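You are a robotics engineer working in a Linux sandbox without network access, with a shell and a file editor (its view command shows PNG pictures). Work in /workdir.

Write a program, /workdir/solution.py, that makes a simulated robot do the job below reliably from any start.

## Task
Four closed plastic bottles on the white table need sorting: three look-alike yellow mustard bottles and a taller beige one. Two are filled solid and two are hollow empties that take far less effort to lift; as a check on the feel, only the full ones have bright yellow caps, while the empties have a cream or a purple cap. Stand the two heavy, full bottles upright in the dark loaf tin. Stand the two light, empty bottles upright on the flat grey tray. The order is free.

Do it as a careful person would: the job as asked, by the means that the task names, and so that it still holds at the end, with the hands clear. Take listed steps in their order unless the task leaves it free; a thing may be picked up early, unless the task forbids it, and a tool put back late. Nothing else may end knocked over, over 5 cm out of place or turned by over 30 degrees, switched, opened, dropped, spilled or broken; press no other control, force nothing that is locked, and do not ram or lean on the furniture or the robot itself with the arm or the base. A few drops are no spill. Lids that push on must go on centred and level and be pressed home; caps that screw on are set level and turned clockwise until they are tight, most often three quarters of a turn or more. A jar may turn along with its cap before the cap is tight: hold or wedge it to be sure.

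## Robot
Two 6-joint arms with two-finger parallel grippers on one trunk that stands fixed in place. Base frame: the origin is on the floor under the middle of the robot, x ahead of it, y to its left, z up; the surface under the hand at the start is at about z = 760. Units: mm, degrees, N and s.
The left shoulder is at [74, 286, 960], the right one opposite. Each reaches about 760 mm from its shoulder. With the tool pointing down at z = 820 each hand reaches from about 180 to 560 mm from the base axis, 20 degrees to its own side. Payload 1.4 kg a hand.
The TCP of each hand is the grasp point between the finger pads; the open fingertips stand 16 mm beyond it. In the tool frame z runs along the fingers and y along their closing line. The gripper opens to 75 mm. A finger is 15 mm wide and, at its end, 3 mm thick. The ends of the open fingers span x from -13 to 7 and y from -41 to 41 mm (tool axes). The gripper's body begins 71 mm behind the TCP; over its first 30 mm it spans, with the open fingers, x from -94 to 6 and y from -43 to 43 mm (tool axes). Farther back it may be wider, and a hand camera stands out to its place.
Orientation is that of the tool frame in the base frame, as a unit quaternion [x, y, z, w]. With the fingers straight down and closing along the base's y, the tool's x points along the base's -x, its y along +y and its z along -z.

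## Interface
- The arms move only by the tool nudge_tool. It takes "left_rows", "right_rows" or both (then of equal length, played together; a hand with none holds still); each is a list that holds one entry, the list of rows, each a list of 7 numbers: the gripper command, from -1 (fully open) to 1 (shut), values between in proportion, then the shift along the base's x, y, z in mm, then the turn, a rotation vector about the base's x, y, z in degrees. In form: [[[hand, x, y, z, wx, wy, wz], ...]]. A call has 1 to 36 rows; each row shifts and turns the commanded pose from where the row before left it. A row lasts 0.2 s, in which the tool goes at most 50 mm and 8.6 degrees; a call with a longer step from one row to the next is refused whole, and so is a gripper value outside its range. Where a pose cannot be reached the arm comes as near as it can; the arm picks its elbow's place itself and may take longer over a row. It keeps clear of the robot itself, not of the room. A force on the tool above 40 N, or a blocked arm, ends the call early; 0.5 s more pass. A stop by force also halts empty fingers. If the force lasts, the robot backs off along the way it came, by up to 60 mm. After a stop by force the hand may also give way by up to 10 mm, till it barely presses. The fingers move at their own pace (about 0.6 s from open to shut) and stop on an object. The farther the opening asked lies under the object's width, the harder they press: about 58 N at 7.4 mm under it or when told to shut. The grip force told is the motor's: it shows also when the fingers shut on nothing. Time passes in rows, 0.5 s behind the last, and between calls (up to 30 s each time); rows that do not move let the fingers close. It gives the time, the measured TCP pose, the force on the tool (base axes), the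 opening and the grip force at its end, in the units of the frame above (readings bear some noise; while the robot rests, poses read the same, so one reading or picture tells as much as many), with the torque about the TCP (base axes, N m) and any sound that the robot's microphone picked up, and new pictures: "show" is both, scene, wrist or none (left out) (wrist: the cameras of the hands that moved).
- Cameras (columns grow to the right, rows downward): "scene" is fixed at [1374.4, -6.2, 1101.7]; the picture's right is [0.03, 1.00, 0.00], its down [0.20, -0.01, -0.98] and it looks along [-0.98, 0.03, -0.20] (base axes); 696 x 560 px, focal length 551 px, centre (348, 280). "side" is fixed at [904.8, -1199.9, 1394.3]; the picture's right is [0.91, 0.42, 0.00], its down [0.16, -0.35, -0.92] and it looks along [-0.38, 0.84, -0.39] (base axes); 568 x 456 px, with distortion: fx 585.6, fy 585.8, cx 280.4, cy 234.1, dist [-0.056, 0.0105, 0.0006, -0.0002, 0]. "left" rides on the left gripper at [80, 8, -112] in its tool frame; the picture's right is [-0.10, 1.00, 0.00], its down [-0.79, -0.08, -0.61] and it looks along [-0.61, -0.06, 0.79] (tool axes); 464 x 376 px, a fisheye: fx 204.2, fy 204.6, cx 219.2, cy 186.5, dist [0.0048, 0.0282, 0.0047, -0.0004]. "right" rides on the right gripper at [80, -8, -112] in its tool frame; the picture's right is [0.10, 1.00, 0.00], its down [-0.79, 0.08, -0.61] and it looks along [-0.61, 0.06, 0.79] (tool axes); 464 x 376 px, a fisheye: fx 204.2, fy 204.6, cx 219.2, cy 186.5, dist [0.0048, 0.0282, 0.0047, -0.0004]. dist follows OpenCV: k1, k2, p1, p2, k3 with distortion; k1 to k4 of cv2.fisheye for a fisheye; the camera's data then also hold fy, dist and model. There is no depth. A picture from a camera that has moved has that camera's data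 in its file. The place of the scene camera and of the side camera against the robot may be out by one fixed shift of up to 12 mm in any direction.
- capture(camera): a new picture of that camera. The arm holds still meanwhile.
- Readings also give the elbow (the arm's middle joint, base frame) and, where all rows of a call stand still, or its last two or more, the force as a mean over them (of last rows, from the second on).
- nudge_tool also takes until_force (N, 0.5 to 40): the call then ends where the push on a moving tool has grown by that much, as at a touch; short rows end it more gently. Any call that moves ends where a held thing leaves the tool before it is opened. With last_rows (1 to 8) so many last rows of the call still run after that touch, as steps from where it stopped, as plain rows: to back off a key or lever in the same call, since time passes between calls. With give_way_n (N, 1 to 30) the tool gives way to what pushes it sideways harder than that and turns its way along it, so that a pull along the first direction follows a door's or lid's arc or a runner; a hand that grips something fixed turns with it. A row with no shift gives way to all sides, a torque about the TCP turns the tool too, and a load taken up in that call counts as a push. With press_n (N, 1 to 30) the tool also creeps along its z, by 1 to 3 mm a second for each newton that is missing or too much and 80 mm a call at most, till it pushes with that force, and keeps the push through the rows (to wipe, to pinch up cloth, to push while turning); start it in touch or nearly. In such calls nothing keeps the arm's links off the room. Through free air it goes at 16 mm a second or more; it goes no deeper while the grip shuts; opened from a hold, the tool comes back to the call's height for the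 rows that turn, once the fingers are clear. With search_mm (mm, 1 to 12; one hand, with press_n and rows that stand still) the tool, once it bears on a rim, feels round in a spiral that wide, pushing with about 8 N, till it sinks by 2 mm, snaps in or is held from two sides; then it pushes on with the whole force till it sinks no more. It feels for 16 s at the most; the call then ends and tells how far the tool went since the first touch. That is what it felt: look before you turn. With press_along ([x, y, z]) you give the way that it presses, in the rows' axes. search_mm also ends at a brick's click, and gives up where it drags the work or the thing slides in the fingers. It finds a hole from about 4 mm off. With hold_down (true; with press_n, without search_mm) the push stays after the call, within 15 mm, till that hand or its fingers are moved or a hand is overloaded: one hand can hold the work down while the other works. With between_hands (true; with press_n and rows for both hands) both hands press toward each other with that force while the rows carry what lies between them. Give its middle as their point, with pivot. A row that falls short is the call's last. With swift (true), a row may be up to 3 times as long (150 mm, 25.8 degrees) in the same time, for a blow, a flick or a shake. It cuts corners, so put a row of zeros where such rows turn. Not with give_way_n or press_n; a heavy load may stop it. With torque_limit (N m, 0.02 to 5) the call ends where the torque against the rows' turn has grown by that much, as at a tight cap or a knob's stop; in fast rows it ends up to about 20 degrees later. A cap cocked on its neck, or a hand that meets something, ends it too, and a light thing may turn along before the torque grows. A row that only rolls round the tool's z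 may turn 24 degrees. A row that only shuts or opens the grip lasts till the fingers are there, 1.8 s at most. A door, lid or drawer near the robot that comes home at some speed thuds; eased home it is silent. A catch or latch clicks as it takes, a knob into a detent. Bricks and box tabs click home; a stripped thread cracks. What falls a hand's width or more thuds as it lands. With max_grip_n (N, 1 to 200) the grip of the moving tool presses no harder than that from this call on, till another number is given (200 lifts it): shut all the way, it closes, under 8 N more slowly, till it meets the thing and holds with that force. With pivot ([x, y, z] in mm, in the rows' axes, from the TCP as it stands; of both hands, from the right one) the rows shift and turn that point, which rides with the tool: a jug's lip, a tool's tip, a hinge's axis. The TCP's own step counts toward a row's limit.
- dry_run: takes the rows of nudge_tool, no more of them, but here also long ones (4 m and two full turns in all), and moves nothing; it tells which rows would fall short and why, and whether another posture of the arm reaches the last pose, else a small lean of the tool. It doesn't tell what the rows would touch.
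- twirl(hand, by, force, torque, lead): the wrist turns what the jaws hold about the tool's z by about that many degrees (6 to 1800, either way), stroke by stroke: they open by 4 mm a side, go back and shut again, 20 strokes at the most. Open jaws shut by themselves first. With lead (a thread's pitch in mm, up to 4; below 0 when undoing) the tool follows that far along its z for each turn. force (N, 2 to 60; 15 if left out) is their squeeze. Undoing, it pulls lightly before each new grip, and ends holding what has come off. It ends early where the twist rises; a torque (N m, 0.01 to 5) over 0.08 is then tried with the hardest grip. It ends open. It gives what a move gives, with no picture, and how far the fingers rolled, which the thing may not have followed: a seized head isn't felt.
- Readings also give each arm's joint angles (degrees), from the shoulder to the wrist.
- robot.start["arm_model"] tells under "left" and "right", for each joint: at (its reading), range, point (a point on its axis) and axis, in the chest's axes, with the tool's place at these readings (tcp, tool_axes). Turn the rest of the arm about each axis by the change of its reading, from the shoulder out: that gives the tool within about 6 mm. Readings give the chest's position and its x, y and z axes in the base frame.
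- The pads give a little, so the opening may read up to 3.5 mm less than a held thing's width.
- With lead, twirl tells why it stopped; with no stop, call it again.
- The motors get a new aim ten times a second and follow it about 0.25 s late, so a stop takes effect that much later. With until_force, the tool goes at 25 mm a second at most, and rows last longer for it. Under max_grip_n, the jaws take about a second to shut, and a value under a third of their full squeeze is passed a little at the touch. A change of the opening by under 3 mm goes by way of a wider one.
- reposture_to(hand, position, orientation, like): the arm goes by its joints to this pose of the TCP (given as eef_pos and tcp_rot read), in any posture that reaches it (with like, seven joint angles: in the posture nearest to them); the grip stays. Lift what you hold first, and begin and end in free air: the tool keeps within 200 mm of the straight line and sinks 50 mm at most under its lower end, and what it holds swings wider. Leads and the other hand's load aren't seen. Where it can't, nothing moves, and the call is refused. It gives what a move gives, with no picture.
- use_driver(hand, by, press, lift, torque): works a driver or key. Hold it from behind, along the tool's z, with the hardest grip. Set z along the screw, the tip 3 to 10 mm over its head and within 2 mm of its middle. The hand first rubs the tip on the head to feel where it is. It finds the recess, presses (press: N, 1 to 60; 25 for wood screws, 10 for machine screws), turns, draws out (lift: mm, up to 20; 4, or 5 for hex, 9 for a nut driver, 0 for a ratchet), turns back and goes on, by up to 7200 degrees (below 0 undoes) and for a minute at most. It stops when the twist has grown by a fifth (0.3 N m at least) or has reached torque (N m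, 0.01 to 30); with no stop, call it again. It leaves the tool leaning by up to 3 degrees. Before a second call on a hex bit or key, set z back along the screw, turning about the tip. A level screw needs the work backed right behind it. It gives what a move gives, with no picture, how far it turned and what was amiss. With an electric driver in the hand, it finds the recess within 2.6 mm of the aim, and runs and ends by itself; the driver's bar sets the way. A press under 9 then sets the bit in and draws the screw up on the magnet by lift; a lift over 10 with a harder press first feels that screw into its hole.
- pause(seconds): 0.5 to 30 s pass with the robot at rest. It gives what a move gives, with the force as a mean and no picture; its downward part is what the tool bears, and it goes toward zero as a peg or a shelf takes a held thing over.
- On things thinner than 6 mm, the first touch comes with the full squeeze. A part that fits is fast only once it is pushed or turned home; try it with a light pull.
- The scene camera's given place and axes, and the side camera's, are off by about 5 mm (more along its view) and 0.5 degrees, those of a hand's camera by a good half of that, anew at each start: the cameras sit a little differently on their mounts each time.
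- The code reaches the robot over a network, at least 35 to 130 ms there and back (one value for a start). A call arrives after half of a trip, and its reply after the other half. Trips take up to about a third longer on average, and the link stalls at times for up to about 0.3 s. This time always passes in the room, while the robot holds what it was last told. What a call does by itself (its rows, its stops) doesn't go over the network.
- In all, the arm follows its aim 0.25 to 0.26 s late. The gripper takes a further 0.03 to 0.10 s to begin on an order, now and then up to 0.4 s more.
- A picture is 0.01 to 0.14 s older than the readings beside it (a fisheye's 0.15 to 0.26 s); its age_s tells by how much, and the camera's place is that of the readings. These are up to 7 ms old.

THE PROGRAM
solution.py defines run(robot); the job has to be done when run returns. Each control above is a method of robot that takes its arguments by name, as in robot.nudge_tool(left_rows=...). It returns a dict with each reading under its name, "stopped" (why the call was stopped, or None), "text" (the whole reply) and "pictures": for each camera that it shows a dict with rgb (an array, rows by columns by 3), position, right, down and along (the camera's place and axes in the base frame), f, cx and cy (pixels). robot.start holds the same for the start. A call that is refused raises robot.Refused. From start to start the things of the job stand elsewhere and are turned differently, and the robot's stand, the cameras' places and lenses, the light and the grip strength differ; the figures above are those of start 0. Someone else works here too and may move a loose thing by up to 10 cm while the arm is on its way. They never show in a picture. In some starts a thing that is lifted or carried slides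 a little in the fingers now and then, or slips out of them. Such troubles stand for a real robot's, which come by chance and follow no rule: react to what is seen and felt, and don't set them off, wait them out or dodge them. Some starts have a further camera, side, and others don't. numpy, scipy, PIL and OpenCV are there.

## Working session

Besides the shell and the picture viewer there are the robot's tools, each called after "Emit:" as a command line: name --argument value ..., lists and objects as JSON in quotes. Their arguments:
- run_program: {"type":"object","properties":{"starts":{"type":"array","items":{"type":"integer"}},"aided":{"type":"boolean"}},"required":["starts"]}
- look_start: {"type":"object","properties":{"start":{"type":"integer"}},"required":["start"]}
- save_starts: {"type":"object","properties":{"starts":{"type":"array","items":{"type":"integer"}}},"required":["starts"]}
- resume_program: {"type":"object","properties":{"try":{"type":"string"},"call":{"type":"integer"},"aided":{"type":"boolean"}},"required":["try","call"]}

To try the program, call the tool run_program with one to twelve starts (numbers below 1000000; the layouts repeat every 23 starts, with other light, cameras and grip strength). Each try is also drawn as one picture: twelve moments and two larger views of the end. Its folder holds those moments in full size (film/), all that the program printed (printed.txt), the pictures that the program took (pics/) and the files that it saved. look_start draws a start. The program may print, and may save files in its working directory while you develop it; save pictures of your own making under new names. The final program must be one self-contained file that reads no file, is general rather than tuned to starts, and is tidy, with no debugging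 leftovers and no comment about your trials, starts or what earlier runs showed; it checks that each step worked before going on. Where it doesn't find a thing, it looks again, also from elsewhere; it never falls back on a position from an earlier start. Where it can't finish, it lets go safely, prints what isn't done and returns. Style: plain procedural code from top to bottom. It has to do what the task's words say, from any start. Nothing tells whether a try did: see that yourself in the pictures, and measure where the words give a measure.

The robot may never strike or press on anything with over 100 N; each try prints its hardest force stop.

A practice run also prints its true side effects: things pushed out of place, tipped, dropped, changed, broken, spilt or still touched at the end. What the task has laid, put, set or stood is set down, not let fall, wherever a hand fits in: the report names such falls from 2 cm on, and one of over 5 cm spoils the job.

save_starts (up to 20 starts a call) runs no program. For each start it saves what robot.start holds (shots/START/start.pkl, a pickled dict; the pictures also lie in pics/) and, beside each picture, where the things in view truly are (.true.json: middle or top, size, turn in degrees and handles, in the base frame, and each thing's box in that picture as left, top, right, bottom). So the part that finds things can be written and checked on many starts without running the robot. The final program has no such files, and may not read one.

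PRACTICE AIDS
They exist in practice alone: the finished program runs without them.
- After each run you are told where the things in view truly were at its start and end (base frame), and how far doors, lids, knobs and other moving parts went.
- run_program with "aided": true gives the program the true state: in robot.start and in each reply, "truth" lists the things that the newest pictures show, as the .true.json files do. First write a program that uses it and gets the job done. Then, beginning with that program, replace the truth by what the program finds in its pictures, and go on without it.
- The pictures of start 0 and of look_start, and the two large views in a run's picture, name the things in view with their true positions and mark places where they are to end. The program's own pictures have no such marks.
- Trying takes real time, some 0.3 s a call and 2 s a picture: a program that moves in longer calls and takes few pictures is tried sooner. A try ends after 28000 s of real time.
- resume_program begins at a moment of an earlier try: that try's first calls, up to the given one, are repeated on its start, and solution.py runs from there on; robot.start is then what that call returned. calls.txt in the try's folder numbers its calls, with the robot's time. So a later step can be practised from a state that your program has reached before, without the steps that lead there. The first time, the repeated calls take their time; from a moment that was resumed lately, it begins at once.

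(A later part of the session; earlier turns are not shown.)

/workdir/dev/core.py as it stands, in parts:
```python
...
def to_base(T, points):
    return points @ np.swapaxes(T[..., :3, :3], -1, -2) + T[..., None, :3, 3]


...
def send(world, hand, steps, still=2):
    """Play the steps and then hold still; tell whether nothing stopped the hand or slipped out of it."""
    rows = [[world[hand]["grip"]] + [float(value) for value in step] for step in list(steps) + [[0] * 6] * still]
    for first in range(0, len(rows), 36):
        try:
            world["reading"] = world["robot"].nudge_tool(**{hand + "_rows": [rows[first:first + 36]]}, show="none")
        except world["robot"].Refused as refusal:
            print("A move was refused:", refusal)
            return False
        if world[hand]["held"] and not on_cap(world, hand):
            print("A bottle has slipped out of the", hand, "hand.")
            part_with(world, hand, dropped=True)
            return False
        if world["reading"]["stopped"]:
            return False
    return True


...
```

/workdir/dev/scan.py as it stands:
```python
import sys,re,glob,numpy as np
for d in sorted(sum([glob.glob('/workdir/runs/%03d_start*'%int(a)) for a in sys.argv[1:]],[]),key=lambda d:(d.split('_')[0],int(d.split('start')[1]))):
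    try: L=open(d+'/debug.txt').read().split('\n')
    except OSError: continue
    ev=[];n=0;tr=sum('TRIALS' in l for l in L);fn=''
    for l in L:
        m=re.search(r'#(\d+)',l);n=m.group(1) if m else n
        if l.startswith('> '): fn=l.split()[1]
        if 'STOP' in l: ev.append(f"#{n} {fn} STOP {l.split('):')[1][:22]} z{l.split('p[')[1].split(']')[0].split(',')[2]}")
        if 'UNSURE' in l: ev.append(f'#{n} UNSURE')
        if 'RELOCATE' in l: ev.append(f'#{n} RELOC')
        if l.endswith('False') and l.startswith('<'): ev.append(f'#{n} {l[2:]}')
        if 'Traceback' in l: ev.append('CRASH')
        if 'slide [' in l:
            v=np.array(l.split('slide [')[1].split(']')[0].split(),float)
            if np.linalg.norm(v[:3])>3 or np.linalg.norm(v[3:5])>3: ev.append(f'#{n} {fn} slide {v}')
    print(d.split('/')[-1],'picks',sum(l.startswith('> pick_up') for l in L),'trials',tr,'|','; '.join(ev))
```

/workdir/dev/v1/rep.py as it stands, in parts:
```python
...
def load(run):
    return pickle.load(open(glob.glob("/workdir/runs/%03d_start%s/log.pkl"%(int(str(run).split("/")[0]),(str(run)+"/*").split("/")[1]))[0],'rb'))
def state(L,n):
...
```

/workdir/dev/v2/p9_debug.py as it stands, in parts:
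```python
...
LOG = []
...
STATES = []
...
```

Emit:
run_program --starts '[200,201,202,203,204,205,206,207,208,209,210,211]'

```text
start 200: the program ran to its end; ended at 373 s after 288 calls; force stops 0; side effects: none; picture: runs/013_start200/film.png
truly, at the start (base frame, mm): cleanser bottle middle [477.0, 60.0, 881.0], turned 130.0 degrees; object tray middle [564.0, -253.0, 771.0], turned -11.0 degrees; mild mustard bottle middle [461.0, 186.0, 840.0], turned -78.0 degrees; loaf tin top [423.0, 489.0, 764.0], turned -167.0 degrees; mustard bottle middle [625.0, 160.0, 840.0], turned 6.0 degrees; honey mustard bottle middle [625.0, -35.0, 840.0], turned 174.0 degrees; nozzle cap middle [461.0, 186.0, 929.0], turned -78.0 degrees; cleanser cap middle [477.0, 60.0, 995.0], turned 130.0 degrees; nozzle cap middle [625.0, 160.0, 929.0], turned 6.0 degrees; nozzle cap middle [625.0, -35.0, 929.0], turned 174.0 degrees; loaf tin middle [423.0, 489.0, 795.0], turned -167.0 degrees
truly, at the end (base frame, mm): cleanser bottle middle [666.0, -291.0, 885.0], turned 78.0 degrees; object tray middle [564.0, -253.0, 771.0], turned -11.0 degrees; mild mustard bottle middle [476.0, 501.0, 844.0], turned -17.0 degrees; loaf tin top [423.0, 489.0, 764.0], turned -167.0 degrees; mustard bottle middle [379.0, 483.0, 844.0], turned 20.0 degrees; honey mustard bottle middle [513.0, -247.0, 844.0], turned 106.0 degrees; nozzle cap middle [379.0, 483.0, 933.0], turned 20.0 degrees; nozzle cap middle [476.0, 501.0, 933.0], turned -17.0 degrees; nozzle cap middle [513.0, -247.0, 933.0], turned 106.0 degrees; cleanser cap middle [666.0, -291.0, 999.0], turned 78.0 degrees; loaf tin middle [423.0, 489.0, 795.0], turned -167.0 degrees
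truly, parts that move: kitchen scale tare button slides from 0 (shut) to 2 (open) mm: -0 at the start, -0 to -0 on the way, -0 at the end; scale power button slides from 0 (shut) to 2 (open) mm: -0 at the start, -0 to -0 on the way, -0 at the end

start 201: the program ran to its end; ended at 367 s after 300 calls; force stops 0; side effects: none; picture: runs/013_start201/film.png
truly, at the start (base frame, mm): cleanser bottle middle [409.0, -1.0, 881.0], turned -67.0 degrees; object tray middle [465.0, -385.0, 771.0], turned 97.0 degrees; mild mustard bottle middle [410.0, 162.0, 840.0], turned 89.0 degrees; mustard bottle middle [540.0, 217.0, 840.0], turned -99.0 degrees; honey mustard bottle middle [676.0, 98.0, 840.0], turned -68.0 degrees; cleanser cap middle [409.0, -1.0, 995.0], turned -67.0 degrees; nozzle cap middle [410.0, 162.0, 929.0], turned 89.0 degrees; nozzle cap middle [540.0, 217.0, 929.0], turned -99.0 degrees; nozzle cap middle [676.0, 98.0, 929.0], turned -68.0 degrees; loaf tin middle [500.0, 414.0, 795.0], turned 173.0 degrees
truly, at the end (base frame, mm): cleanser bottle middle [497.0, -466.0, 885.0], turned -166.0 degrees; object tray middle [465.0, -385.0, 771.0], turned 97.0 degrees; mild mustard bottle middle [449.0, 421.0, 844.0], turned 143.0 degrees; loaf tin top [500.0, 414.0, 764.0], turned 173.0 degrees; mustard bottle middle [548.0, 407.0, 844.0], turned -36.0 degrees; honey mustard bottle middle [419.0, -307.0, 844.0], turned -133.0 degrees; cleanser cap middle [497.0, -466.0, 999.0], turned -166.0 degrees; nozzle cap middle [419.0, -307.0, 933.0], turned -133.0 degrees; nozzle cap middle [449.0, 421.0, 933.0], turned 143.0 degrees; nozzle cap middle [548.0, 407.0, 933.0], turned -36.0 degrees; loaf tin middle [500.0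, 414.0, 795.0], turned 173.0 degrees
truly, parts that move: kitchen scale tare button slides from 0 (shut) to 2 (open) mm: -0 at the start, -0 to -0 on the way, -0 at the end

start 202: the program ran to its end; ended at 382 s after 303 calls; force stops 0; side effects: none; picture: runs/013_start202/film.png
truly, at the start (base frame, mm): cleanser bottle middle [497.0, -28.0, 881.0], turned -61.0 degrees; object tray middle [488.0, -355.0, 771.0], turned -118.0 degrees; mild mustard bottle middle [379.0, 91.0, 840.0], turned 155.0 degrees; loaf tin top [425.0, 305.0, 764.0], turned 82.0 degrees; mustard bottle middle [625.0, 84.0, 840.0], turned 32.0 degrees; honey mustard bottle middle [782.0, -47.0, 840.0], turned -117.0 degrees; nozzle cap middle [379.0, 91.0, 929.0], turned 155.0 degrees; cleanser cap middle [497.0, -28.0, 995.0], turned -61.0 degrees; loaf tin middle [425.0, 305.0, 795.0], turned 82.0 degrees; nozzle cap middle [625.0, 84.0, 929.0], turned 32.0 degrees
truly, at the end (base frame, mm): cleanser bottle middle [497.0, -437.0, 885.0], turned -117.0 degrees; object tray middle [488.0, -355.0, 771.0], turned -118.0 degrees; mild mustard bottle middle [432.0, 357.0, 844.0], turned -130.0 degrees; loaf tin top [425.0, 305.0, 764.0], turned 82.0 degrees; mustard bottle middle [423.0, 258.0, 844.0], turned 97.0 degrees; honey mustard bottle middle [549.0, -297.0, 844.0], turned 175.0 degrees; cleanser cap middle [497.0, -437.0, 999.0], turned -117.0 degrees; nozzle cap middle [432.0, 357.0, 933.0], turned -130.0 degrees; nozzle cap middle [423.0, 258.0, 933.0], turned 97.0 degrees; nozzle cap middle [549.0, -297.0, 933.0], turned 175.0 degrees; loaf tin middle [425.0, 305.0, 795.0], turned 82.0 degrees
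truly, parts that move: kitchen scale tare button slides from 0 (shut) to 2 (open) mm: -0 at the start, -0 to -0 on the way, -0 at the end; scale power button slides from 0 (shut) to 2 (open) mm: -0 at the start, -0 to -0 on the way, -0 at the end

start 203: the program ran to its end; ended at 357 s after 283 calls; force stops 0; side effects: none; picture: runs/013_start203/film.png
truly, at the start (base frame, mm): cleanser bottle middle [473.0, 24.0, 881.0], turned -67.0 degrees; object tray middle [577.0, -414.0, 771.0], turned -48.0 degrees; mild mustard bottle middle [416.0, 254.0, 840.0], turned 163.0 degrees; loaf tin top [565.0, 430.0, 764.0], turned 22.0 degrees; mustard bottle middle [453.0, 149.0, 840.0], turned 179.0 degrees; honey mustard bottle middle [730.0, 4.0, 840.0], turned -46.0 degrees; nozzle cap middle [416.0, 254.0, 929.0], turned 163.0 degrees; nozzle cap middle [453.0, 149.0, 929.0], turned 179.0 degrees; cleanser cap middle [473.0, 24.0, 995.0], turned -67.0 degrees; loaf tin middle [565.0, 430.0, 795.0], turned 22.0 degrees
truly, at the end (base frame, mm): cleanser bottle middle [623.0, -486.0, 885.0], turned -133.0 degrees; object tray middle [577.0, -414.0, 771.0], turned -48.0 degrees; mild mustard bottle middle [605.0, 457.0, 844.0], turned -161.0 degrees; mustard bottle middle [517.0, 411.0, 844.0], turned -125.0 degrees; honey mustard bottle middle [538.0, -371.0, 844.0], turned -125.0 degrees; nozzle cap middle [517.0, 411.0, 933.0], turned -125.0 degrees; nozzle cap middle [538.0, -371.0, 933.0], turned -125.0 degrees; cleanser cap middle [623.0, -486.0, 999.0], turned -133.0 degrees; nozzle cap middle [605.0, 457.0, 933.0], turned -161.0 degrees; loaf tin middle [565.0, 430.0, 795.0], turned 22.0 degrees
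truly, parts that move: scale power button slides from 0 (shut) to 2 (open) mm: -0 at the start, -0 to -0 on the way, -0 at the end; kitchen scale tare button slides from 0 (shut) to 2 (open) mm: -0 at the start, -0 to -0 on the way, -0 at the end

start 204: the program ran to its end; ended at 369 s after 294 calls; force stops 0; side effects: none; picture: runs/013_start204/film.png
truly, at the start (base frame, mm): cleanser bottle middle [416.0, -21.0, 881.0], turned -95.0 degrees; object tray middle [554.0, -353.0, 771.0], turned -126.0 degrees; mild mustard bottle middle [409.0, 132.0, 840.0], turned 40.0 degrees; loaf tin top [509.0, 423.0, 764.0], turned 80.0 degrees; mustard bottle middle [542.0, 129.0, 840.0], turned -93.0 degrees; honey mustard bottle middle [629.0, 28.0, 840.0], turned -71.0 degrees; nozzle cap middle [409.0, 132.0, 929.0], turned 40.0 degrees; cleanser cap middle [416.0, -21.0, 995.0], turned -95.0 degrees; nozzle cap middle [542.0, 129.0, 929.0], turned -93.0 degrees; nozzle cap middle [629.0, 28.0, 929.0], turned -71.0 degrees; loaf tin middle [509.0, 423.0, 795.0], turned 80.0 degrees
truly, at the end (base frame, mm): cleanser bottle middle [553.0, -431.0, 885.0], turned -124.0 degrees; object tray middle [554.0, -353.0, 771.0], turned -126.0 degrees; mild mustard bottle middle [526.0, 471.0, 844.0], turned 79.0 degrees; loaf tin top [509.0, 423.0, 764.0], turned 80.0 degrees; mustard bottle middle [500.0, 374.0, 844.0], turned -67.0 degrees; honey mustard bottle middle [567.0, -276.0, 844.0], turned -151.0 degrees; cleanser cap middle [553.0, -431.0, 999.0], turned -124.0 degrees; nozzle cap middle [500.0, 374.0, 933.0], turned -67.0 degrees; nozzle cap middle [526.0, 471.0, 933.0], turned 79.0 degrees; nozzle cap middle [567.0,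 -276.0, 933.0], turned -151.0 degrees; loaf tin middle [509.0, 423.0, 795.0], turned 80.0 degrees
truly, parts that move: kitchen scale tare button slides from 0 (shut) to 2 (open) mm: -0 at the start, -0 to -0 on the way, -0 at the end; scale power button slides from 0 (shut) to 2 (open) mm: -0 at the start, -0 to -0 on the way, -0 at the end

start 205: the program ran to its end; ended at 444 s after 342 calls; force stops 0; side effects: none; picture: runs/013_start205/film.png
truly, at the start (base frame, mm): cleanser bottle middle [550.0, -70.0, 881.0], turned 42.0 degrees; object tray middle [544.0, -399.0, 771.0], turned -28.0 degrees; mild mustard bottle middle [377.0, 20.0, 840.0], turned -72.0 degrees; loaf tin top [498.0, 333.0, 764.0], turned 178.0 degrees; mustard bottle middle [661.0, 95.0, 840.0], turned -165.0 degrees; honey mustard bottle middle [724.0, -60.0, 840.0], turned 19.0 degrees; nozzle cap middle [377.0, 20.0, 929.0], turned -72.0 degrees; cleanser cap middle [550.0, -70.0, 995.0], turned 42.0 degrees; nozzle cap middle [661.0, 95.0, 929.0], turned -165.0 degrees; loaf tin middle [498.0, 333.0, 795.0], turned 178.0 degrees; nozzle cap middle [724.0, -60.0, 929.0], turned 19.0 degrees
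truly, at the end (base frame, mm): cleanser bottle middle [588.0, -458.0, 885.0], turned 13.0 degrees; object tray middle [544.0, -399.0, 771.0], turned -28.0 degrees; mild mustard bottle middle [554.0, 329.0, 844.0], turned -37.0 degrees; loaf tin top [498.0, 333.0, 764.0], turned 177.0 degrees; mustard bottle middle [447.0, 339.0, 844.0], turned -178.0 degrees; honey mustard bottle middle [486.0, -347.0, 844.0], turned 42.0 degrees; nozzle cap middle [447.0, 339.0, 933.0], turned -178.0 degrees; nozzle cap middle [486.0, -347.0, 933.0], turned 42.0 degrees; cleanser cap middle [588.0, -458.0, 999.0], turned 13.0 degrees; nozzle cap middle [554.0, 329.0, 933.0], turned -37.0 degrees; loaf tin middle [498.0, 333.0, 795.0], turned 177.0 degrees
truly, parts that move: scale power button slides from 0 (shut) to 2 (open) mm: -0 at the start, -0 to -0 on the way, -0 at the end; kitchen scale tare button slides from 0 (shut) to 2 (open) mm: -0 at the start, -0 to -0 on the way, -0 at the end
A bottle has slipped out of the left hand.

start 206: the program ran to its end; ended at 358 s after 306 calls; force stops 0; side effects: none; picture: runs/013_start206/film.png
truly, at the start (base frame, mm): cleanser bottle middle [461.0, 48.0, 881.0], turned 148.0 degrees; object tray middle [633.0, -242.0, 771.0], turned 176.0 degrees; mild mustard bottle middle [547.0, 151.0, 840.0], turned 176.0 degrees; loaf tin top [667.0, 423.0, 764.0], turned -92.0 degrees; mustard bottle middle [478.0, 259.0, 840.0], turned -128.0 degrees; honey mustard bottle middle [624.0, 14.0, 840.0], turned 3.0 degrees; cleanser cap middle [461.0, 48.0, 995.0], turned 148.0 degrees; nozzle cap middle [478.0, 259.0, 929.0], turned -128.0 degrees; nozzle cap middle [547.0, 151.0, 929.0], turned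 176.0 degrees; nozzle cap middle [624.0, 14.0, 929.0], turned 3.0 degrees
truly, at the end (base frame, mm): cleanser bottle middle [733.0, -266.0, 885.0], turned 98.0 degrees; object tray middle [633.0, -242.0, 771.0], turned 176.0 degrees; mild mustard bottle middle [667.0, 373.0, 844.0], turned -122.0 degrees; loaf tin top [667.0, 423.0, 764.0], turned -92.0 degrees; mustard bottle middle [650.0, 473.0, 844.0], turned -96.0 degrees; honey mustard bottle middle [579.0, -244.0, 844.0], turned -63.0 degrees; nozzle cap middle [579.0, -244.0, 933.0], turned -63.0 degrees; nozzle cap middle [650.0, 473.0, 933.0], turned -96.0 degrees; nozzle cap middle [667.0, 373.0, 933.0], turned -122.0 degrees; cleanser cap middle [733.0, -266.0, 999.0], turned 98.0 degrees
truly, parts that move: kitchen scale tare button slides from 0 (shut) to 2 (open) mm: -0 at the start, -0 to -0 on the way, -0 at the end; scale power button slides from 0 (shut) to 2 (open) mm: -0 at the start, -0 to -0 on the way, -0 at the end

start 207: the program ran to its end; ended at 345 s after 283 calls; force stops 0; side effects: none; picture: runs/013_start207/film.png
truly, at the start (base frame, mm): cleanser bottle middle [281.0, -74.0, 881.0], turned -57.0 degrees; object tray middle [529.0, -347.0, 771.0], turned -17.0 degrees; mild mustard bottle middle [360.0, 168.0, 840.0], turned 4.0 degrees; mustard bottle middle [466.0, -5.0, 840.0], turned 39.0 degrees; honey mustard bottle middle [656.0, -37.0, 840.0], turned -67.0 degrees; cleanser cap middle [281.0, -74.0, 995.0], turned -57.0 degrees; nozzle cap middle [360.0, 168.0, 929.0], turned 4.0 degrees; nozzle cap middle [466.0, -5.0, 929.0], turned 39.0 degrees; nozzle cap middle [656.0, -37.0, 929.0], turned -67.0 degrees; loaf tin middle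 [464.0, 378.0, 795.0], turned -26.0 degrees
truly, at the end (base frame, mm): cleanser bottle middle [472.0, -333.0, 885.0], turned -111.0 degrees; object tray middle [529.0, -347.0, 771.0], turned -17.0 degrees; mild mustard bottle middle [422.0, 395.0, 844.0], turned -16.0 degrees; loaf tin top [464.0, 378.0, 764.0], turned -26.0 degrees; mustard bottle middle [513.0, 355.0, 844.0], turned 118.0 degrees; honey mustard bottle middle [606.0, -397.0, 844.0], turned -107.0 degrees; cleanser cap middle [472.0, -333.0, 999.0], turned -111.0 degrees; nozzle cap middle [422.0, 395.0, 933.0], turned -16.0 degrees; nozzle cap middle [513.0, 355.0, 933.0], turned 118.0 degrees; nozzle cap middle [606.0, -397.0, 933.0], turned -107.0 degrees; loaf tin middle [464.0, 378.0, 795.0], turned -26.0 degrees
truly, parts that move: kitchen scale tare button slides from 0 (shut) to 2 (open) mm: -0 at the start, -0 to -0 on the way, -0 at the end; turntable button slides from 0 (shut) to 2 (open) mm: -0 at the start, -0 to -0 on the way, -0 at the end

start 208: the program ran to its end; ended at 411 s after 335 calls; force stops 0; side effects: none; picture: runs/013_start208/film.png
truly, at the start (base frame, mm): cleanser bottle middle [512.0, -30.0, 881.0], turned 144.0 degrees; object tray middle [603.0, -414.0, 771.0], turned 87.0 degrees; mild mustard bottle middle [424.0, 190.0, 840.0], turned 87.0 degrees; mustard bottle middle [679.0, 85.0, 840.0], turned 8.0 degrees; honey mustard bottle middle [663.0, -32.0, 840.0], turned -127.0 degrees; nozzle cap middle [424.0, 190.0, 929.0], turned 87.0 degrees; cleanser cap middle [512.0, -30.0, 995.0], turned 144.0 degrees; nozzle cap middle [663.0, -32.0, 929.0], turned -127.0 degrees; nozzle cap middle [679.0, 85.0, 929.0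], turned 8.0 degrees
truly, at the end (base frame, mm): cleanser bottle middle [655.0, -490.0, 885.0], turned 87.0 degrees; object tray middle [603.0, -414.0, 771.0], turned 87.0 degrees; mild mustard bottle middle [568.0, 356.0, 844.0], turned 149.0 degrees; loaf tin top [623.0, 352.0, 764.0], turned 174.0 degrees; mustard bottle middle [676.0, 348.0, 844.0], turned 24.0 degrees; honey mustard bottle middle [598.0, -338.0, 844.0], turned 176.0 degrees; nozzle cap middle [568.0, 356.0, 933.0], turned 149.0 degrees; nozzle cap middle [598.0, -338.0, 933.0], turned 176.0 degrees; cleanser cap middle [655.0, -490.0, 999.0], turned 87.0 degrees; nozzle cap middle [676.0, 348.0, 933.0], turned 24.0 degrees; loaf tin middle [623.0, 352.0, 795.0], turned 174.0 degrees
truly, parts that move: kitchen scale tare button slides from 0 (shut) to 2 (open) mm: -0 at the start, -0 to -0 on the way, -0 at the end; scale power button slides from 0 (shut) to 2 (open) mm: -0 at the start, -0 to -0 on the way, -0 at the end

start 209: the program ran to its end; ended at 435 s after 358 calls; force stops 0; side effects: none; picture: runs/013_start209/film.png
truly, at the start (base frame, mm): cleanser bottle middle [407.0, 2.0, 881.0], turned -109.0 degrees; object tray middle [536.0, -329.0, 771.0], turned 23.0 degrees; mild mustard bottle middle [428.0, 158.0, 840.0], turned -117.0 degrees; loaf tin top [561.0, 367.0, 764.0], turned 38.0 degrees; mustard bottle middle [633.0, 148.0, 840.0], turned 34.0 degrees; honey mustard bottle middle [608.0, -16.0, 840.0], turned 170.0 degrees; nozzle cap middle [428.0, 158.0, 929.0], turned -117.0 degrees; cleanser cap middle [407.0, 2.0, 995.0], turned -109.0 degrees; nozzle cap middle [633.0, 148.0, 929.0], turned 34.0 degrees; nozzle cap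 middle [608.0, -16.0, 929.0], turned 170.0 degrees; loaf tin middle [561.0, 367.0, 795.0], turned 38.0 degrees
truly, at the end (base frame, mm): cleanser bottle middle [613.0, -340.0, 885.0], turned -156.0 degrees; object tray middle [536.0, -329.0, 771.0], turned 23.0 degrees; mild mustard bottle middle [512.0, 333.0, 844.0], turned -107.0 degrees; mustard bottle middle [597.0, 394.0, 844.0], turned 69.0 degrees; honey mustard bottle middle [462.0, -341.0, 844.0], turned 87.0 degrees; nozzle cap middle [462.0, -341.0, 933.0], turned 87.0 degrees; nozzle cap middle [512.0, 333.0, 933.0], turned -107.0 degrees; cleanser cap middle [613.0, -340.0, 999.0], turned -156.0 degrees; nozzle cap middle [597.0, 394.0, 933.0], turned 69.0 degrees; loaf tin middle [561.0, 367.0, 795.0], turned 38.0 degrees
truly, parts that move: kitchen scale tare button slides from 0 (shut) to 2 (open) mm: -0 at the start, -0 to -0 on the way, -0 at the end; scale power button slides from 0 (shut) to 2 (open) mm: -0 at the start, -0 to -0 on the way, -0 at the end
A bottle has slipped out of the left hand.

start 210: the program ran to its end; ended at 357 s after 277 calls; force stops 0; side effects: none; picture: runs/013_start210/film.png
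truly, at the start (base frame, mm): cleanser bottle middle [483.0, 56.0, 881.0], turned -143.0 degrees; object tray middle [487.0, -322.0, 771.0], turned 90.0 degrees; mild mustard bottle middle [380.0, 140.0, 840.0], turned -93.0 degrees; loaf tin top [491.0, 390.0, 764.0], turned 29.0 degrees; mustard bottle middle [498.0, 193.0, 840.0], turned 83.0 degrees; honey mustard bottle middle [657.0, 93.0, 840.0], turned 58.0 degrees; nozzle cap middle [380.0, 140.0, 929.0], turned -93.0 degrees; nozzle cap middle [498.0, 193.0, 929.0], turned 83.0 degrees; cleanser cap middle [483.0, 56.0, 995.0], turned -143.0 degrees; loaf tin middle [491.0, 390.0, 795.0], turned 29.0 degrees; nozzle cap middle [657.0, 93.0, 929.0], turned 58.0 degrees
truly, at the end (base frame, mm): cleanser bottle middle [505.0, -403.0, 885.0], turned 179.0 degrees; object tray middle [487.0, -322.0, 771.0], turned 90.0 degrees; mild mustard bottle middle [539.0, 416.0, 844.0], turned -120.0 degrees; mustard bottle middle [450.0, 367.0, 844.0], turned 56.0 degrees; honey mustard bottle middle [466.0, -240.0, 844.0], turned 14.0 degrees; cleanser cap middle [505.0, -403.0, 999.0], turned 179.0 degrees; nozzle cap middle [450.0, 367.0, 933.0], turned 56.0 degrees; nozzle cap middle [466.0, -240.0, 933.0], turned 14.0 degrees; nozzle cap middle [539.0, 416.0, 933.0], turned -120.0 degrees; loaf tin middle [491.0, 390.0, 795.0], turned 29.0 degrees
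truly, parts that move: kitchen scale tare button slides from 0 (shut) to 2 (open) mm: -0 at the start, -0 to -0 on the way, -0 at the end; scale power button slides from 0 (shut) to 2 (open) mm: -0 at the start, -0 to -0 on the way, -0 at the end

start 211: the program ran to its end; ended at 345 s after 275 calls; force stops 0; side effects: none; picture: runs/013_start211/film.png
truly, at the start (base frame, mm): cleanser bottle middle [590.0, -226.0, 881.0], turned -15.0 degrees; object tray middle [546.0, -462.0, 771.0], turned -176.0 degrees; mild mustard bottle middle [408.0, -17.0, 840.0], turned -151.0 degrees; loaf tin top [445.0, 233.0, 764.0], turned 89.0 degrees; mustard bottle middle [542.0, 12.0, 840.0], turned -178.0 degrees; honey mustard bottle middle [679.0, 13.0, 840.0], turned 45.0 degrees; loaf tin middle [445.0, 233.0, 795.0], turned 89.0 degrees; nozzle cap middle [408.0, -17.0, 929.0], turned -151.0 degrees; cleanser cap middle [590.0, -226.0, 995.0], turned -15.0 degrees; nozzle cap middle [542.0, 12.0, 929.0], turned -178.0 degrees
truly, at the end (base frame, mm): cleanser bottle middle [622.0, -483.0, 885.0], turned -49.0 degrees; object tray middle [546.0, -462.0, 771.0], turned -176.0 degrees; mild mustard bottle middle [457.0, 283.0, 844.0], turned -89.0 degrees; loaf tin top [445.0, 233.0, 764.0], turned 89.0 degrees; mustard bottle middle [445.0, 183.0, 844.0], turned -122.0 degrees; honey mustard bottle middle [473.0, -446.0, 844.0], turned 54.0 degrees; nozzle cap middle [473.0, -446.0, 933.0], turned 54.0 degrees; nozzle cap middle [457.0, 283.0, 933.0], turned -89.0 degrees; nozzle cap middle [445.0, 183.0, 933.0], turned -122.0 degrees; cleanser cap middle [622.0, -483.0, 999.0], turned -49.0 degrees; loaf tin middle [445.0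, 233.0, 795.0], turned 89.0 degrees
truly, parts that move: kitchen scale tare button slides from 0 (shut) to 2 (open) mm: -0 at the start, -0 to -0 on the way, -0 at the end
```

```bash
cd /workdir/dev; python3 scan.py 13; for s in 205 209; do echo == $s; grep -n -B12 -A8 "op \(0\|1\|2\)[0-9]*\.[0-9]  *\(STOP\|$\)" ../runs/013_start$s/debug.txt | head -60 | cut -c1-240; done
```

```text
013_start200 picks 4 trials 0 | 
013_start201 picks 4 trials 0 | #72 set_down slide [ 2.  -0.1 -2.6 -0.2  0.8 -0.1]; #77 set_down slide [ 3.5 -1.1 -3.8 -0.1  1.2 -0.5]
013_start202 picks 4 trials 0 | 
013_start203 picks 4 trials 0 | 
013_start204 picks 4 trials 0 | 
013_start205 picks 5 trials 1 | #177 lift STOP  the held thing left t z 997.8; #177 lift False; #181 RELOC
013_start206 picks 4 trials 1 | #294 set_down slide [ 0.4 -2.8 -1.1  0.4  0.4 -0.9]
013_start207 picks 4 trials 0 | #135 set_down slide [ 3.3 -0.2 -3.  -0.   1.  -0.1]
013_start208 picks 4 trials 1 | #213 deliver slide [ 0.9 -2.8 -0.6  0.3  0.3 -0.9]
013_start209 picks 5 trials 2 | #54 RELOC; #58 home_in slide [11.6 -3.9 10.5  3.6 -0.6  1.4]; #169 lift STOP  the held thing left t z 964.8; #169 lift False; #172 RELOC
013_start210 picks 4 trials 0 | 
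013_start211 picks 4 trials 1 | 
== 205
187-   look #166  tray(553,-400,0.0;152,0.0)302/356 tin(504,335,0.0;177,0.0)137/143 tall(597,-459,4.0;10,0.0)242/303 must(732,-60,0.0;-160,0.0)203/213 mustF(560,332,4.0;-33,0.0)78/100 mustF(668,96,0.0;-164,0.0)214/241
188-         left 220/261 news [-0.   0.  -0.4  0.1  0.  -0. ] tool [665.9  96.4 921.3 -19.8   0.   59.9] 
189-      #167 t222 l g-1 n3 d[-0.3  0.5  4.2 -0.  -0.1  1.3] p[662.2, 96.0, 913.8] F[5.72, -1.21, -1.34] op 75.2  
190-      #168 t223 l g-1 n3 d[-0.1 -0.3  4.4 -0.2 -0.2  0.5] p[660.8, 94.8, 913.7] F[3.36, -0.46, -2.33] op 75.2  
191-      #169 t225 l g-1 n3 d[ 1.3  0.9  4.5 -0.  -0.5  0. ] p[661.3, 95.8, 918.2] F[5.12, -1.33, -1.38] op 75.2  
192-   look #173  tray(553,-400,0.0;152,0.0)312/348 tin(504,335,0.0;177,0.0)138/145 tall(597,-460,4.0;10,0.0)244/301 must(732,-59,0.0;-160,0.0)211/220 mustF(560,333,4.0;-33,0.0)81/111 mustF(668,96,0.0;-164,0.0)219/244
193-         left 227/261 news [-0.1 -0.2 -0.2  0.   0.1 -0. ] tool [664.7  96.7 925.3 -18.1   0.   59.9] 
194-< home_in True
195-      #174 t229 l g1 n5 d[0. 0. 0. 0. 0. 0.] p[660.8, 96.1, 917.5] F[1.09, -0.06, -0.36] op 36.1  
196-> lift  left [518s]
197-      #175 t230 l g1 n6 d[20.1 -6.8 49.9 -2.7 -8.  -0. ] p[663.4, 95.3, 923.5] F[-0.9, 0.04, -5.99] op 36.1  
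198-      #176 t232 l g1 n5 d[-3.9  1.3 23.6  0.3  0.8  0.1] p[661.4, 96.0, 938.8] F[-0.99, 0.64, -7.87] op 36.1  
199:      #177 t234 l g1 n3 d[-1.1  0.4  9.1 -0.2 -0.5 -0.1] p[673.2, 92.4, 997.8] F[-2.87, 1.05, -3.1] op 0.0 STOP stopped in row 3 (left hand): the held thing left the tool; the commanded pose is now the measured one 
200-< lift False
201-> let_go  left [522s]
202-      #178 t236 l g-1 n5 d[0. 0. 0. 0. 0. 0.] p[673.1, 92.3, 998.0] F[-3.54, 1.44, -1.29] op 74.4  
203-      #179 t238 l g-1 n9 d[-0.2  0.3 69.9  0.   0.  -0. ] p[671.7, 92.2, 1071.9] F[-6.25, 2.51, -2.9] op 74.4  
204-      #180 t240 l g-1 n3 d[ 1.2  0.4 -4.   0.3  1.   0.1] p[672.5, 92.4, 1070.6] F[-7.31, 2.86, -2.85] op 74.4  
205-      #181 t241 l g-1 n3 d[ 0.4  0.2 -2.7  0.1  0.3  0. ] p[673.0, 93.0, 1069.2] F[-1.47, 0.3, 0.03] op 74.4  
206-   TRIALS 5 {-1: 604, 5: 637} RELOCATE
207-   look #185  tray(553,-400,0.0;152,0.0)311/354 tin(504,335,0.0;177,0.0)151/162 tall(597,-460,4.0;10,0.0)261/320 must(731,-59,0.0;-160,0.0)212/217 mustF(560,333,4.0;-33,0.0)110/128 mustF(665,95,0.0;-165,0.0)108/108
== 209
178-      #155 t209 l g-1 n6 d[ -0.2  -0.5 -32.5  -0.1  -0.4  -0.4] p[427.9, 157.6, 955.4] F[0.84, -1.05, 2.45] op 74.9  
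179-      #156 t210 l g-1 n3 d[-2.   1.1 -5.   0.3  0.  -0.1] p[425.6, 159.4, 949.5] F[0.88, -1.04, 1.92] op 74.9  
180-   look #160  tray(537,-324,0.0;-157,0.0)306/367 tin(562,370,0.0;38,0.0)165/176 tall(615,-336,4.0;-155,0.0)220/304 mustF(634,152,0.0;-146,0.0)232/245 must(465,-338,4.0;-93,0.0)187/190 mustF(429,162,0.0;-117,0.0)273/295
181-         left 232/250 news [-0.2 -0.1  0.4  0.  -0.  -0. ] tool [427.4 161.9 956.6  13.1   0.1  50.4] 
182-      #161 t213 l g-1 n5 d[  0.3  -1.  -29.5  -0.   -0.1   0.3] p[426.6, 158.6, 923.0] F[-0.2, -0.31, 2.39] op 74.9  
183-      #162 t214 l g-1 n3 d[-0.7 -0.2 -3.   0.1  0.2  0.4] p[425.9, 159.0, 919.3] F[-0.58, 1.84, 1.78] op 74.9  
184-   look #166  tray(537,-325,0.0;-157,0.0)319/367 tin(562,370,0.0;38,0.0)158/171 tall(616,-336,4.0;-155,0.0)218/304 mustF(634,151,0.0;-145,0.0)221/230 must(465,-338,4.0;-93,0.0)186/190 mustF(429,161,0.0;-117,0.0)290/304
185-         left 249/263 news [-0.3  0.7  0.2 -0.1  0.1  0. ] tool [427.6 162.6 926.5  13.4   0.1  50.7] 
186-< home_in True
187-      #167 t218 l g1 n5 d[0. 0. 0. 0. 0. 0.] p[425.9, 160.1, 918.9] F[-0.37, 0.77, 0.82] op 35.7  
188-> lift  left [534s]
189-      #168 t220 l g1 n6 d[15.9 -5.2 22.8 -1.8 -5.2  0.9] p[426.4, 159.6, 919.7] F[0.83, 0.15, -2.74] op 35.7  
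190:      #169 t222 l g1 n5 d[-1.2  1.4 29.6  0.1  0.3 -0.2] p[437.7, 154.8, 964.8] F[0.33, -0.66, -0.19] op 0.1 STOP stopped in row 5 (left hand): the held thing left the tool; the commanded pose is now the measured one 
191-< lift False
192-> let_go  left [537s]
193-      #170 t224 l g-1 n5 d[0. 0. 0. 0. 0. 0.] p[437.8, 154.9, 964.8] F[-0.33, 0.03, 0.07] op 74.8  
194-      #171 t227 l g-1 n10 d[ 0.5  0.8 70.  -0.   0.   0. ] p[439.5, 154.7, 1028.5] F[-0.69, 0.86, -2.65] op 74.8  
195-      #172 t228 l g-1 n3 d[-1.2  1.   6.3 -0.3 -0.5 -0. ] p[438.6, 155.0, 1034.8] F[1.54, -1.65, -1.03] op 74.8  
196-   TRIALS 9 {-1: 720, 5: 745} RELOCATE
197-   look #176  tray(537,-324,0.0;-157,0.0)291/351 tin(562,370,0.0;38,0.0)166/180 tall(616,-336,4.0;-155,0.0)226/304 mustF(634,152,0.0;-146,0.0)281/292 must(465,-338,4.0;-93,0.0)186/189 mustF(421,168,0.0;62,0.0)216/237
198-         left 197/218 news [ 0.2 -0.7 -0.  -0.1 -0.2 -0.1] tool [ 439.4  156.7 1042.3   13.5   -2.4   54.3] 
```

View /workdir/runs/013_start207/film.png

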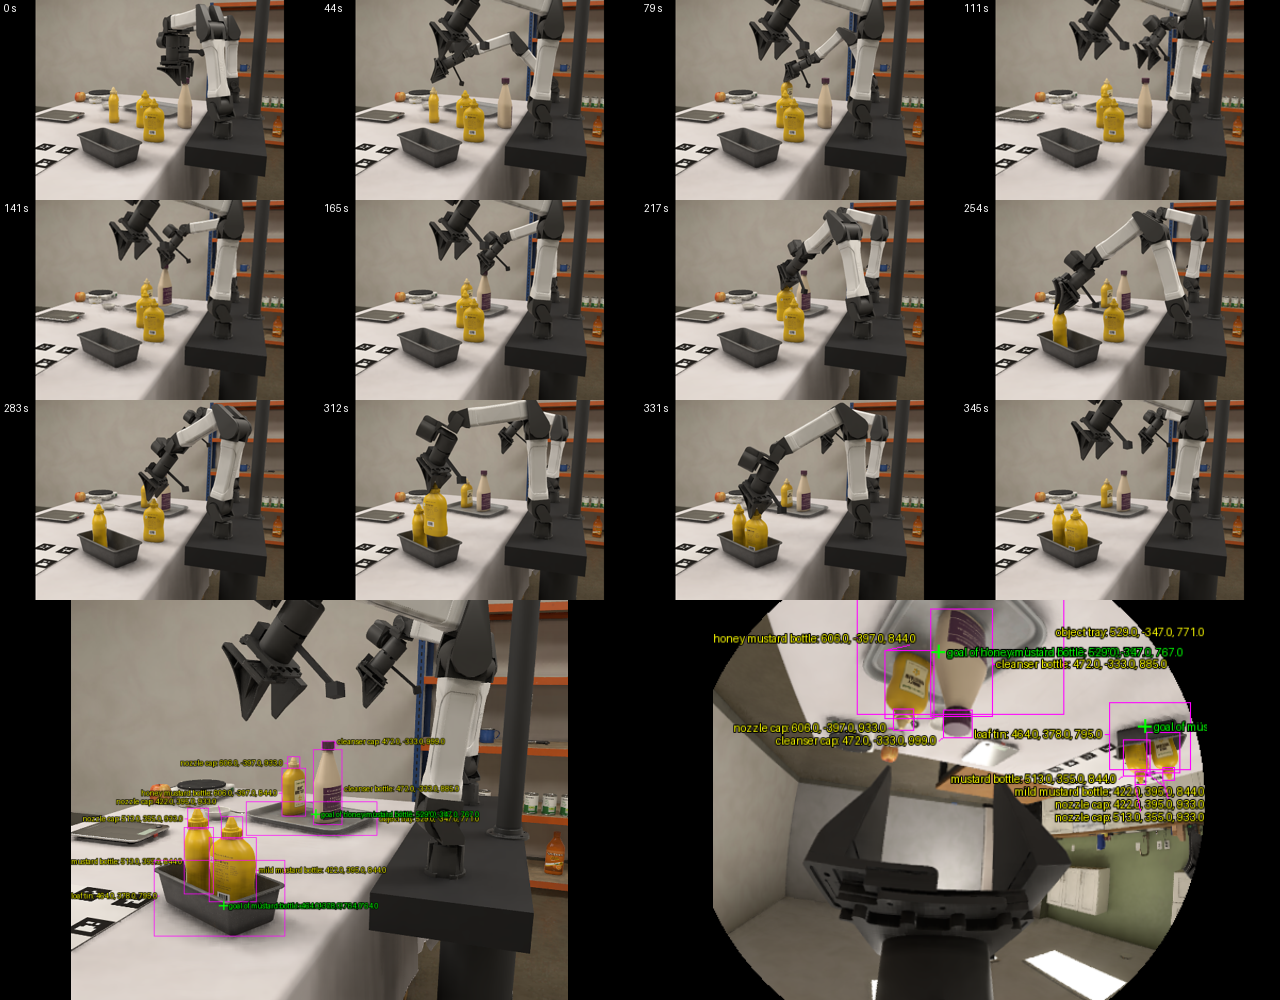

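```bash
cd /workdir/dev; cat > t30.py <<'E'
import pickle,glob,sys,numpy as np
from core import *
np.set_printoptions(precision=1,suppress=True,linewidth=220)
for d in sorted(sum([glob.glob('/workdir/runs/%03d_start*'%int(a)) for a in sys.argv[1:]],[])):
    try: start,LOG,STATES=pickle.load(open(d+'/log.pkl','rb'))
    except Exception as e: print(d,e); continue
    seq=[];last=None
    for n,seen,views,prior in STATES:
        held=[(i,t) for i,t in enumerate(seen) if t['hand']]
        if not held: last=None; continue
        i,t=held[0];h=t['hand'];v=[v for v in views if v['name']==h][0]
        tool=v['pose']@inv(prior[h]['mount']); G=inv(t['pose'])@tool
        def edge(G):
            tip=to_base(G,np.array([[7.,0,16]]))[0]; f=G[:3,2]; s=-(tip[:2]@f[:2])/(f[:2]@f[:2]); return tip[2],(tip+s*f)[2]
        if last!=i: seq.append([t['kind'][:4]+('F' if t['full'] else ''),'L%.0f'%np.degrees(np.arccos(-G[2,2])),'%.0f>'%edge(inv(prior[h]['hold']))[1]])
        seq[-1].append('%.0f'%edge(G)[1]); last=i
    outs=[k for k,e in enumerate(LOG) if e[0]=='nudge_tool' and e[2]['stopped'] and 'left the tool' in e[2]['stopped']]
    print(d.split('/')[-1],outs or '',' | '.join(' '.join(s) for s in seq))
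E
python3 t30.py 11 12 13
```

```text
011_start13  mustF L49 157> 157 157 157 157 158 158 | mustF L48 156> 156 156 157 157 157 157 157 | tall L59 227> 226 226 226 226 | must L61 156> 155 155 155 155
011_start15  mustF L57 155> 155 155 156 156 156 156 | mustF L45 155> 155 155 155 155 155 156 | tall L55 229> 228 228 227 227 227 227 227 227 | must L62 154> 154 154 154 154 154
011_start18  tall L52 227> 227 226 225 225 225 225 225 | mustF L40 158> 158 158 158 158 158 159 159 | mustF L55 156> 156 157 157 157 157 157 157 | must L88 151> 151 151 151 150 151
011_start20  tall L52 232> 232 232 232 232 | mustF L44 157> 157 157 156 157 157 157 | must L65 154> 154 154 154 154 154 | mustF L49 158> 158 158 158 158 158 158
011_start21  mustF L45 157> 157 157 157 157 157 158 | tall L61 228> 228 228 228 229 229 229 | must L76 152> 152 152 152 152 | mustF L58 155> 155 155 155 155 155 155
011_start22 [256, 292] tall L72 227> 227 228 228 228 228 228 228 228 228 228 | must L64 155> 155 154 154 154 155 | mustF L62 156> 156 156 156 156 156 156 | mustF L65 155> 155
011_start32  tall L58 231> 231 231 231 231 | mustF L44 159> 159 159 159 159 159 159 | must L75 154> 154 154 154 155 155 155 | mustF L59 159> 159 159 159 159 159 158
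011_start9  tall L59 229> 228 228 228 228 228 228 | mustF L46 158> 158 158 158 158 159 159 | mustF L62 155> 156 156 156 156 156 155 | must L73 152> 152 153 152 152
012_start23  must L63 155> 159 159 159 159 160 | tall L41 233> 234 234 234 234 234 | mustF L54 155> 156 155 155 155 155 155 155 156 | mustF L37 157> 157 158 158 158 159 159 158
012_start24  tall L63 228> 229 228 227 227 227 227 227 227 227 227 | must L64 154> 154 154 154 154 | mustF L65 154> 154 154 155 155 155 155 155 | mustF L50 157> 157 157 157 157 157 157
012_start25  tall L54 229> 229 228 228 228 228 | must L57 155> 155 155 155 155 | mustF L46 158> 158 157 157 157 157 157 | mustF L55 156> 156 156 156 156 156 156
012_start26  tall L57 232> 231 231 231 231 | mustF L45 158> 158 158 158 158 158 158 158 158 | mustF L44 157> 158 158 158 158 158 158 | must L71 155> 155 155 155 155 155
012_start27  mustF L46 158> 158 158 158 158 158 158 | tall L63 230> 230 229 229 229 | mustF L65 156> 156 156 156 157 157 157 | must L72 154> 155 154 154 154
012_start28  tall L71 226> 226 225 225 225 225 225 225 225 | mustF L45 157> 157 157 156 156 156 156 | must L63 156> 156 155 155 155 | mustF L39 156> 156 156 156 157 157 157
012_start29  tall L66 226> 226 227 227 226 227 | mustF L61 156> 156 156 156 156 156 156 156 156 156 | mustF L46 158> 158 159 158 159 159 159 | must L72 154> 154 153 153 153 153 153 153
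012_start30  tall L68 228> 229 228 228 227 227 227 | mustF L48 156> 156 157 156 157 157 157 | must L74 154> 154 154 154 154 | mustF L60 157> 157 157 157 157 157 157 157
012_start31  tall L55 230> 230 229 228 228 228 228 228 | must L59 155> 155 155 154 154 | mustF L42 158> 158 158 158 158 158 158 | mustF L56 156> 156 156 156 155 155 155
012_start33  tall L52 229> 243 242 242 242 242 242 | mustF L48 158> 158 159 158 159 159 159 | must L70 153> 153 153 153 154 154 | mustF L36 155> 160 160 160 160 160 161 160
012_start34  tall L62 228> 228 229 229 228 228 229 | must L62 154> 154 154 154 154 | mustF L41 158> 158 158 157 157 158 158 157 | mustF L41 158> 158 157 157 157 157 157
012_start35  tall L59 230> 230 230 230 230 229 | mustF L44 158> 157 157 157 157 158 158 | must L69 155> 156 156 156 156 156 | mustF L34 157> 157 157 158 158 158 158
013_start200  tall L62 225> 226 225 225 225 225 225 224 224 | must L59 157> 158 158 158 158 | mustF L46 156> 156 157 157 158 158 158 | mustF L51 158> 158 157 157 157 157 157
013_start201  tall L52 227> 227 227 227 227 227 228 | mustF L45 157> 157 157 157 157 156 157 | mustF L38 158> 158 158 158 158 159 159 | must L78 154> 154 154 154 154 154
013_start202  tall L53 228> 228 227 226 226 | mustF L35 155> 155 154 155 155 155 155 156 | mustF L57 155> 155 155 155 154 154 154 | must L89 154> 154 154 154 153 153 153
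013_start203  tall L62 228> 229 228 227 227 227 | mustF L50 156> 156 156 156 157 157 158 | mustF L42 159> 159 159 159 159 159 160 | must L82 153> 153 153 153 153 153
013_start204  tall L53 230> 230 229 229 229 | mustF L43 158> 157 157 157 157 157 157 | must L65 157> 157 157 157 156 157 157 | mustF L50 156> 156 156 156 156 156 156
013_start205 [176] mustF L46 158> 158 158 157 158 158 158 | tall L60 228> 228 228 229 229 229 | mustF L60 158> 159 159 158 159 158 158 158 158 | must L75 155> 156 156 156 156
013_start206  tall L72 228> 228 228 228 227 227 227 227 227 | must L64 156> 156 155 154 155 | mustF L62 157> 157 157 157 157 157 157 157 | mustF L63 155> 154 154 154 154 154 154
013_start207  must L65 154> 155 155 155 156 | tall L41 231> 231 232 232 232 232 232 233 | mustF L53 155> 155 155 155 155 156 155 | mustF L38 158> 158 158 158 159 159 159
013_start208  tall L64 228> 228 228 228 228 227 227 227 227 227 | must L64 154> 154 153 153 153 | mustF L64 154> 154 153 153 153 153 153 | mustF L45 158> 157 157 157 157 157 157 157
013_start209 [168] tall L56 228> 228 244 244 244 244 | must L58 157> 158 158 157 157 | mustF L57 158> 158 158 158 158 158 158 158 158 | mustF L43 159> 159 159 159 159 159 159 159
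013_start210  tall L56 227> 227 226 226 226 225 | mustF L44 158> 158 158 157 157 157 157 | mustF L44 158> 158 158 158 158 158 158 | must L70 155> 155 155 155 155
013_start211  mustF L43 157> 157 157 157 157 157 157 | tall L63 228> 228 228 228 228 | mustF L64 155> 155 155 155 155 156 155 | must L72 156> 156 156 156 156 156 156
```

```bash
cd /workdir/dev; grep -l "plan_transfer\|choose_transfer" t*.py; for f in $(grep -l "plan_transfer\|choose_transfer" t*.py); do echo "#### $f"; cat $f; done; cat ed.py; cat data.py
```

```text
t7.py
#### t7.py
import os
os.environ['OMP_NUM_THREADS']='1';os.environ['OPENBLAS_NUM_THREADS']='1'
exec(''.join(open(f).read() for f in ['p1_head.py','p2_see.py','p3_look.py','p4_plan.py']))
from data import *
import time,sys,types
np.set_printoptions(precision=0,suppress=True,linewidth=170)
PARK={h:tool_pose([330,380*SIDE[h],1130,-15*SIDE[h],0,30]) for h in HANDS}
def setpose(w,h,T):
    w['reading'][h+'_eef_pos']=T[:3,3];w['reading'][h+'_tcp_rot']=Rotation.from_matrix(T[:3,:3]).as_quat()
def one(s):
    d=dict(start(s));w=new_world(types.SimpleNamespace(start=d));L=layout(s);out=[f'layout {s}']
    w['things']=[dict(name=k,kind={'honey':'mustard','mild':'mustard','must':'mustard'}.get(k,k),pose=upright(*L[k]),full=k in('mild','must')) for k in ['tray','tin','tall','honey','mild','must']]
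    for n in range(7):
        W=waiting(w)
        if not W: break
        for h in HANDS: setpose(w,h,PARK[h])
        t0=time.time()
        opts=[(plan_transfer(w,h,b,place_for(w,b)),h,b,place_for(w,b)) for b in W for h in (HANDS[:1] if b['full'] else HANDS)]
        allc=[(o[2]['name'],o[1][0],round(o[0][1],1)) for o in opts]
        best=min(opts,key=lambda o:o[0][1])
        if best[0][1]>2.2:
            opts=[(plan_transfer(w,h,b,stopover_for(b)),h,b,stopover_for(b)) for b in W for h in HANDS]
            best=min(opts,key=lambda o:o[0][1])
        (g,c),h,b,pl=best;t1=time.time()
        G=b['pose']@g
        r=plan_route(w,h,raised(G,HOVER));t2=time.time()
        setpose(w,h,raised(G,CARRY));w[h]['held']=b;w[h]['hold']=inv(g)
        sp,c2=plan_spot(w,h,pl);T=pl['pose']@sp
        r2=plan_route(w,h,raised(T@g,ENTRY[pl['kind']]))
        b['pose']=T;w[h]['held']=None;w[h]['hold']=np.eye(4)
        out.append(f"  {b['name']:5s} {h:5s} {pl['kind']:5s} c {c:.2f} {c2:.2f} grasp {tool_numbers(G)[[0,1,3,5]]} place {tool_numbers(T@g)[[0,1,3]]} spot {sp[:2,3]} {yaw_of(sp):.0f} h {np.array([(x@inv(g))[2,3]-TABLE for x in r2])} t {t1-t0:.1f} {t2-t1:.1f} {time.time()-t2:.1f} {allc}")
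    return '\n'.join(out)
if __name__=='__main__':
    from multiprocessing import Pool
    for r in Pool(2).imap(one,range(23)): print(r)
def edit(fn, pairs):
    s=open(fn).read()
    for a,b in pairs:
        if isinstance(a,tuple):
            i=s.index(a[0]);j=s.index(a[1],i) if a[1] else len(s);s=s[:i]+b+s[j:]
        else:
            assert s.count(a)==1,(fn,a,s.count(a));s=s.replace(a,b)
    open(fn,'w').write(s)
import pickle,json,glob,os,numpy as np
def truth_things(lst):
    out={}
    for t in lst:
        n=t['name']
        if 'cap' in n: continue
        c=t.get('centre',t.get('top'))
        key={'cleanser bottle':'tall','honey mustard bottle':'honey','mild mustard bottle':'mild','mustard bottle':'must','loaf tin':'tin','object tray':'tray'}.get(n,n)
        out[key]=(c[0],c[1],t['yaw'])
    return out
def layout(s):
    out={}
    for k in range(s%23,200,23):
        for f in glob.glob(f'/workdir/shots/{k}/pics/*.true.json'):
            out.update(truth_things(json.load(open(f))['things']))
    return out
def start(s): return pickle.load(open(f'/workdir/shots/{s}/start.pkl','rb'))
```

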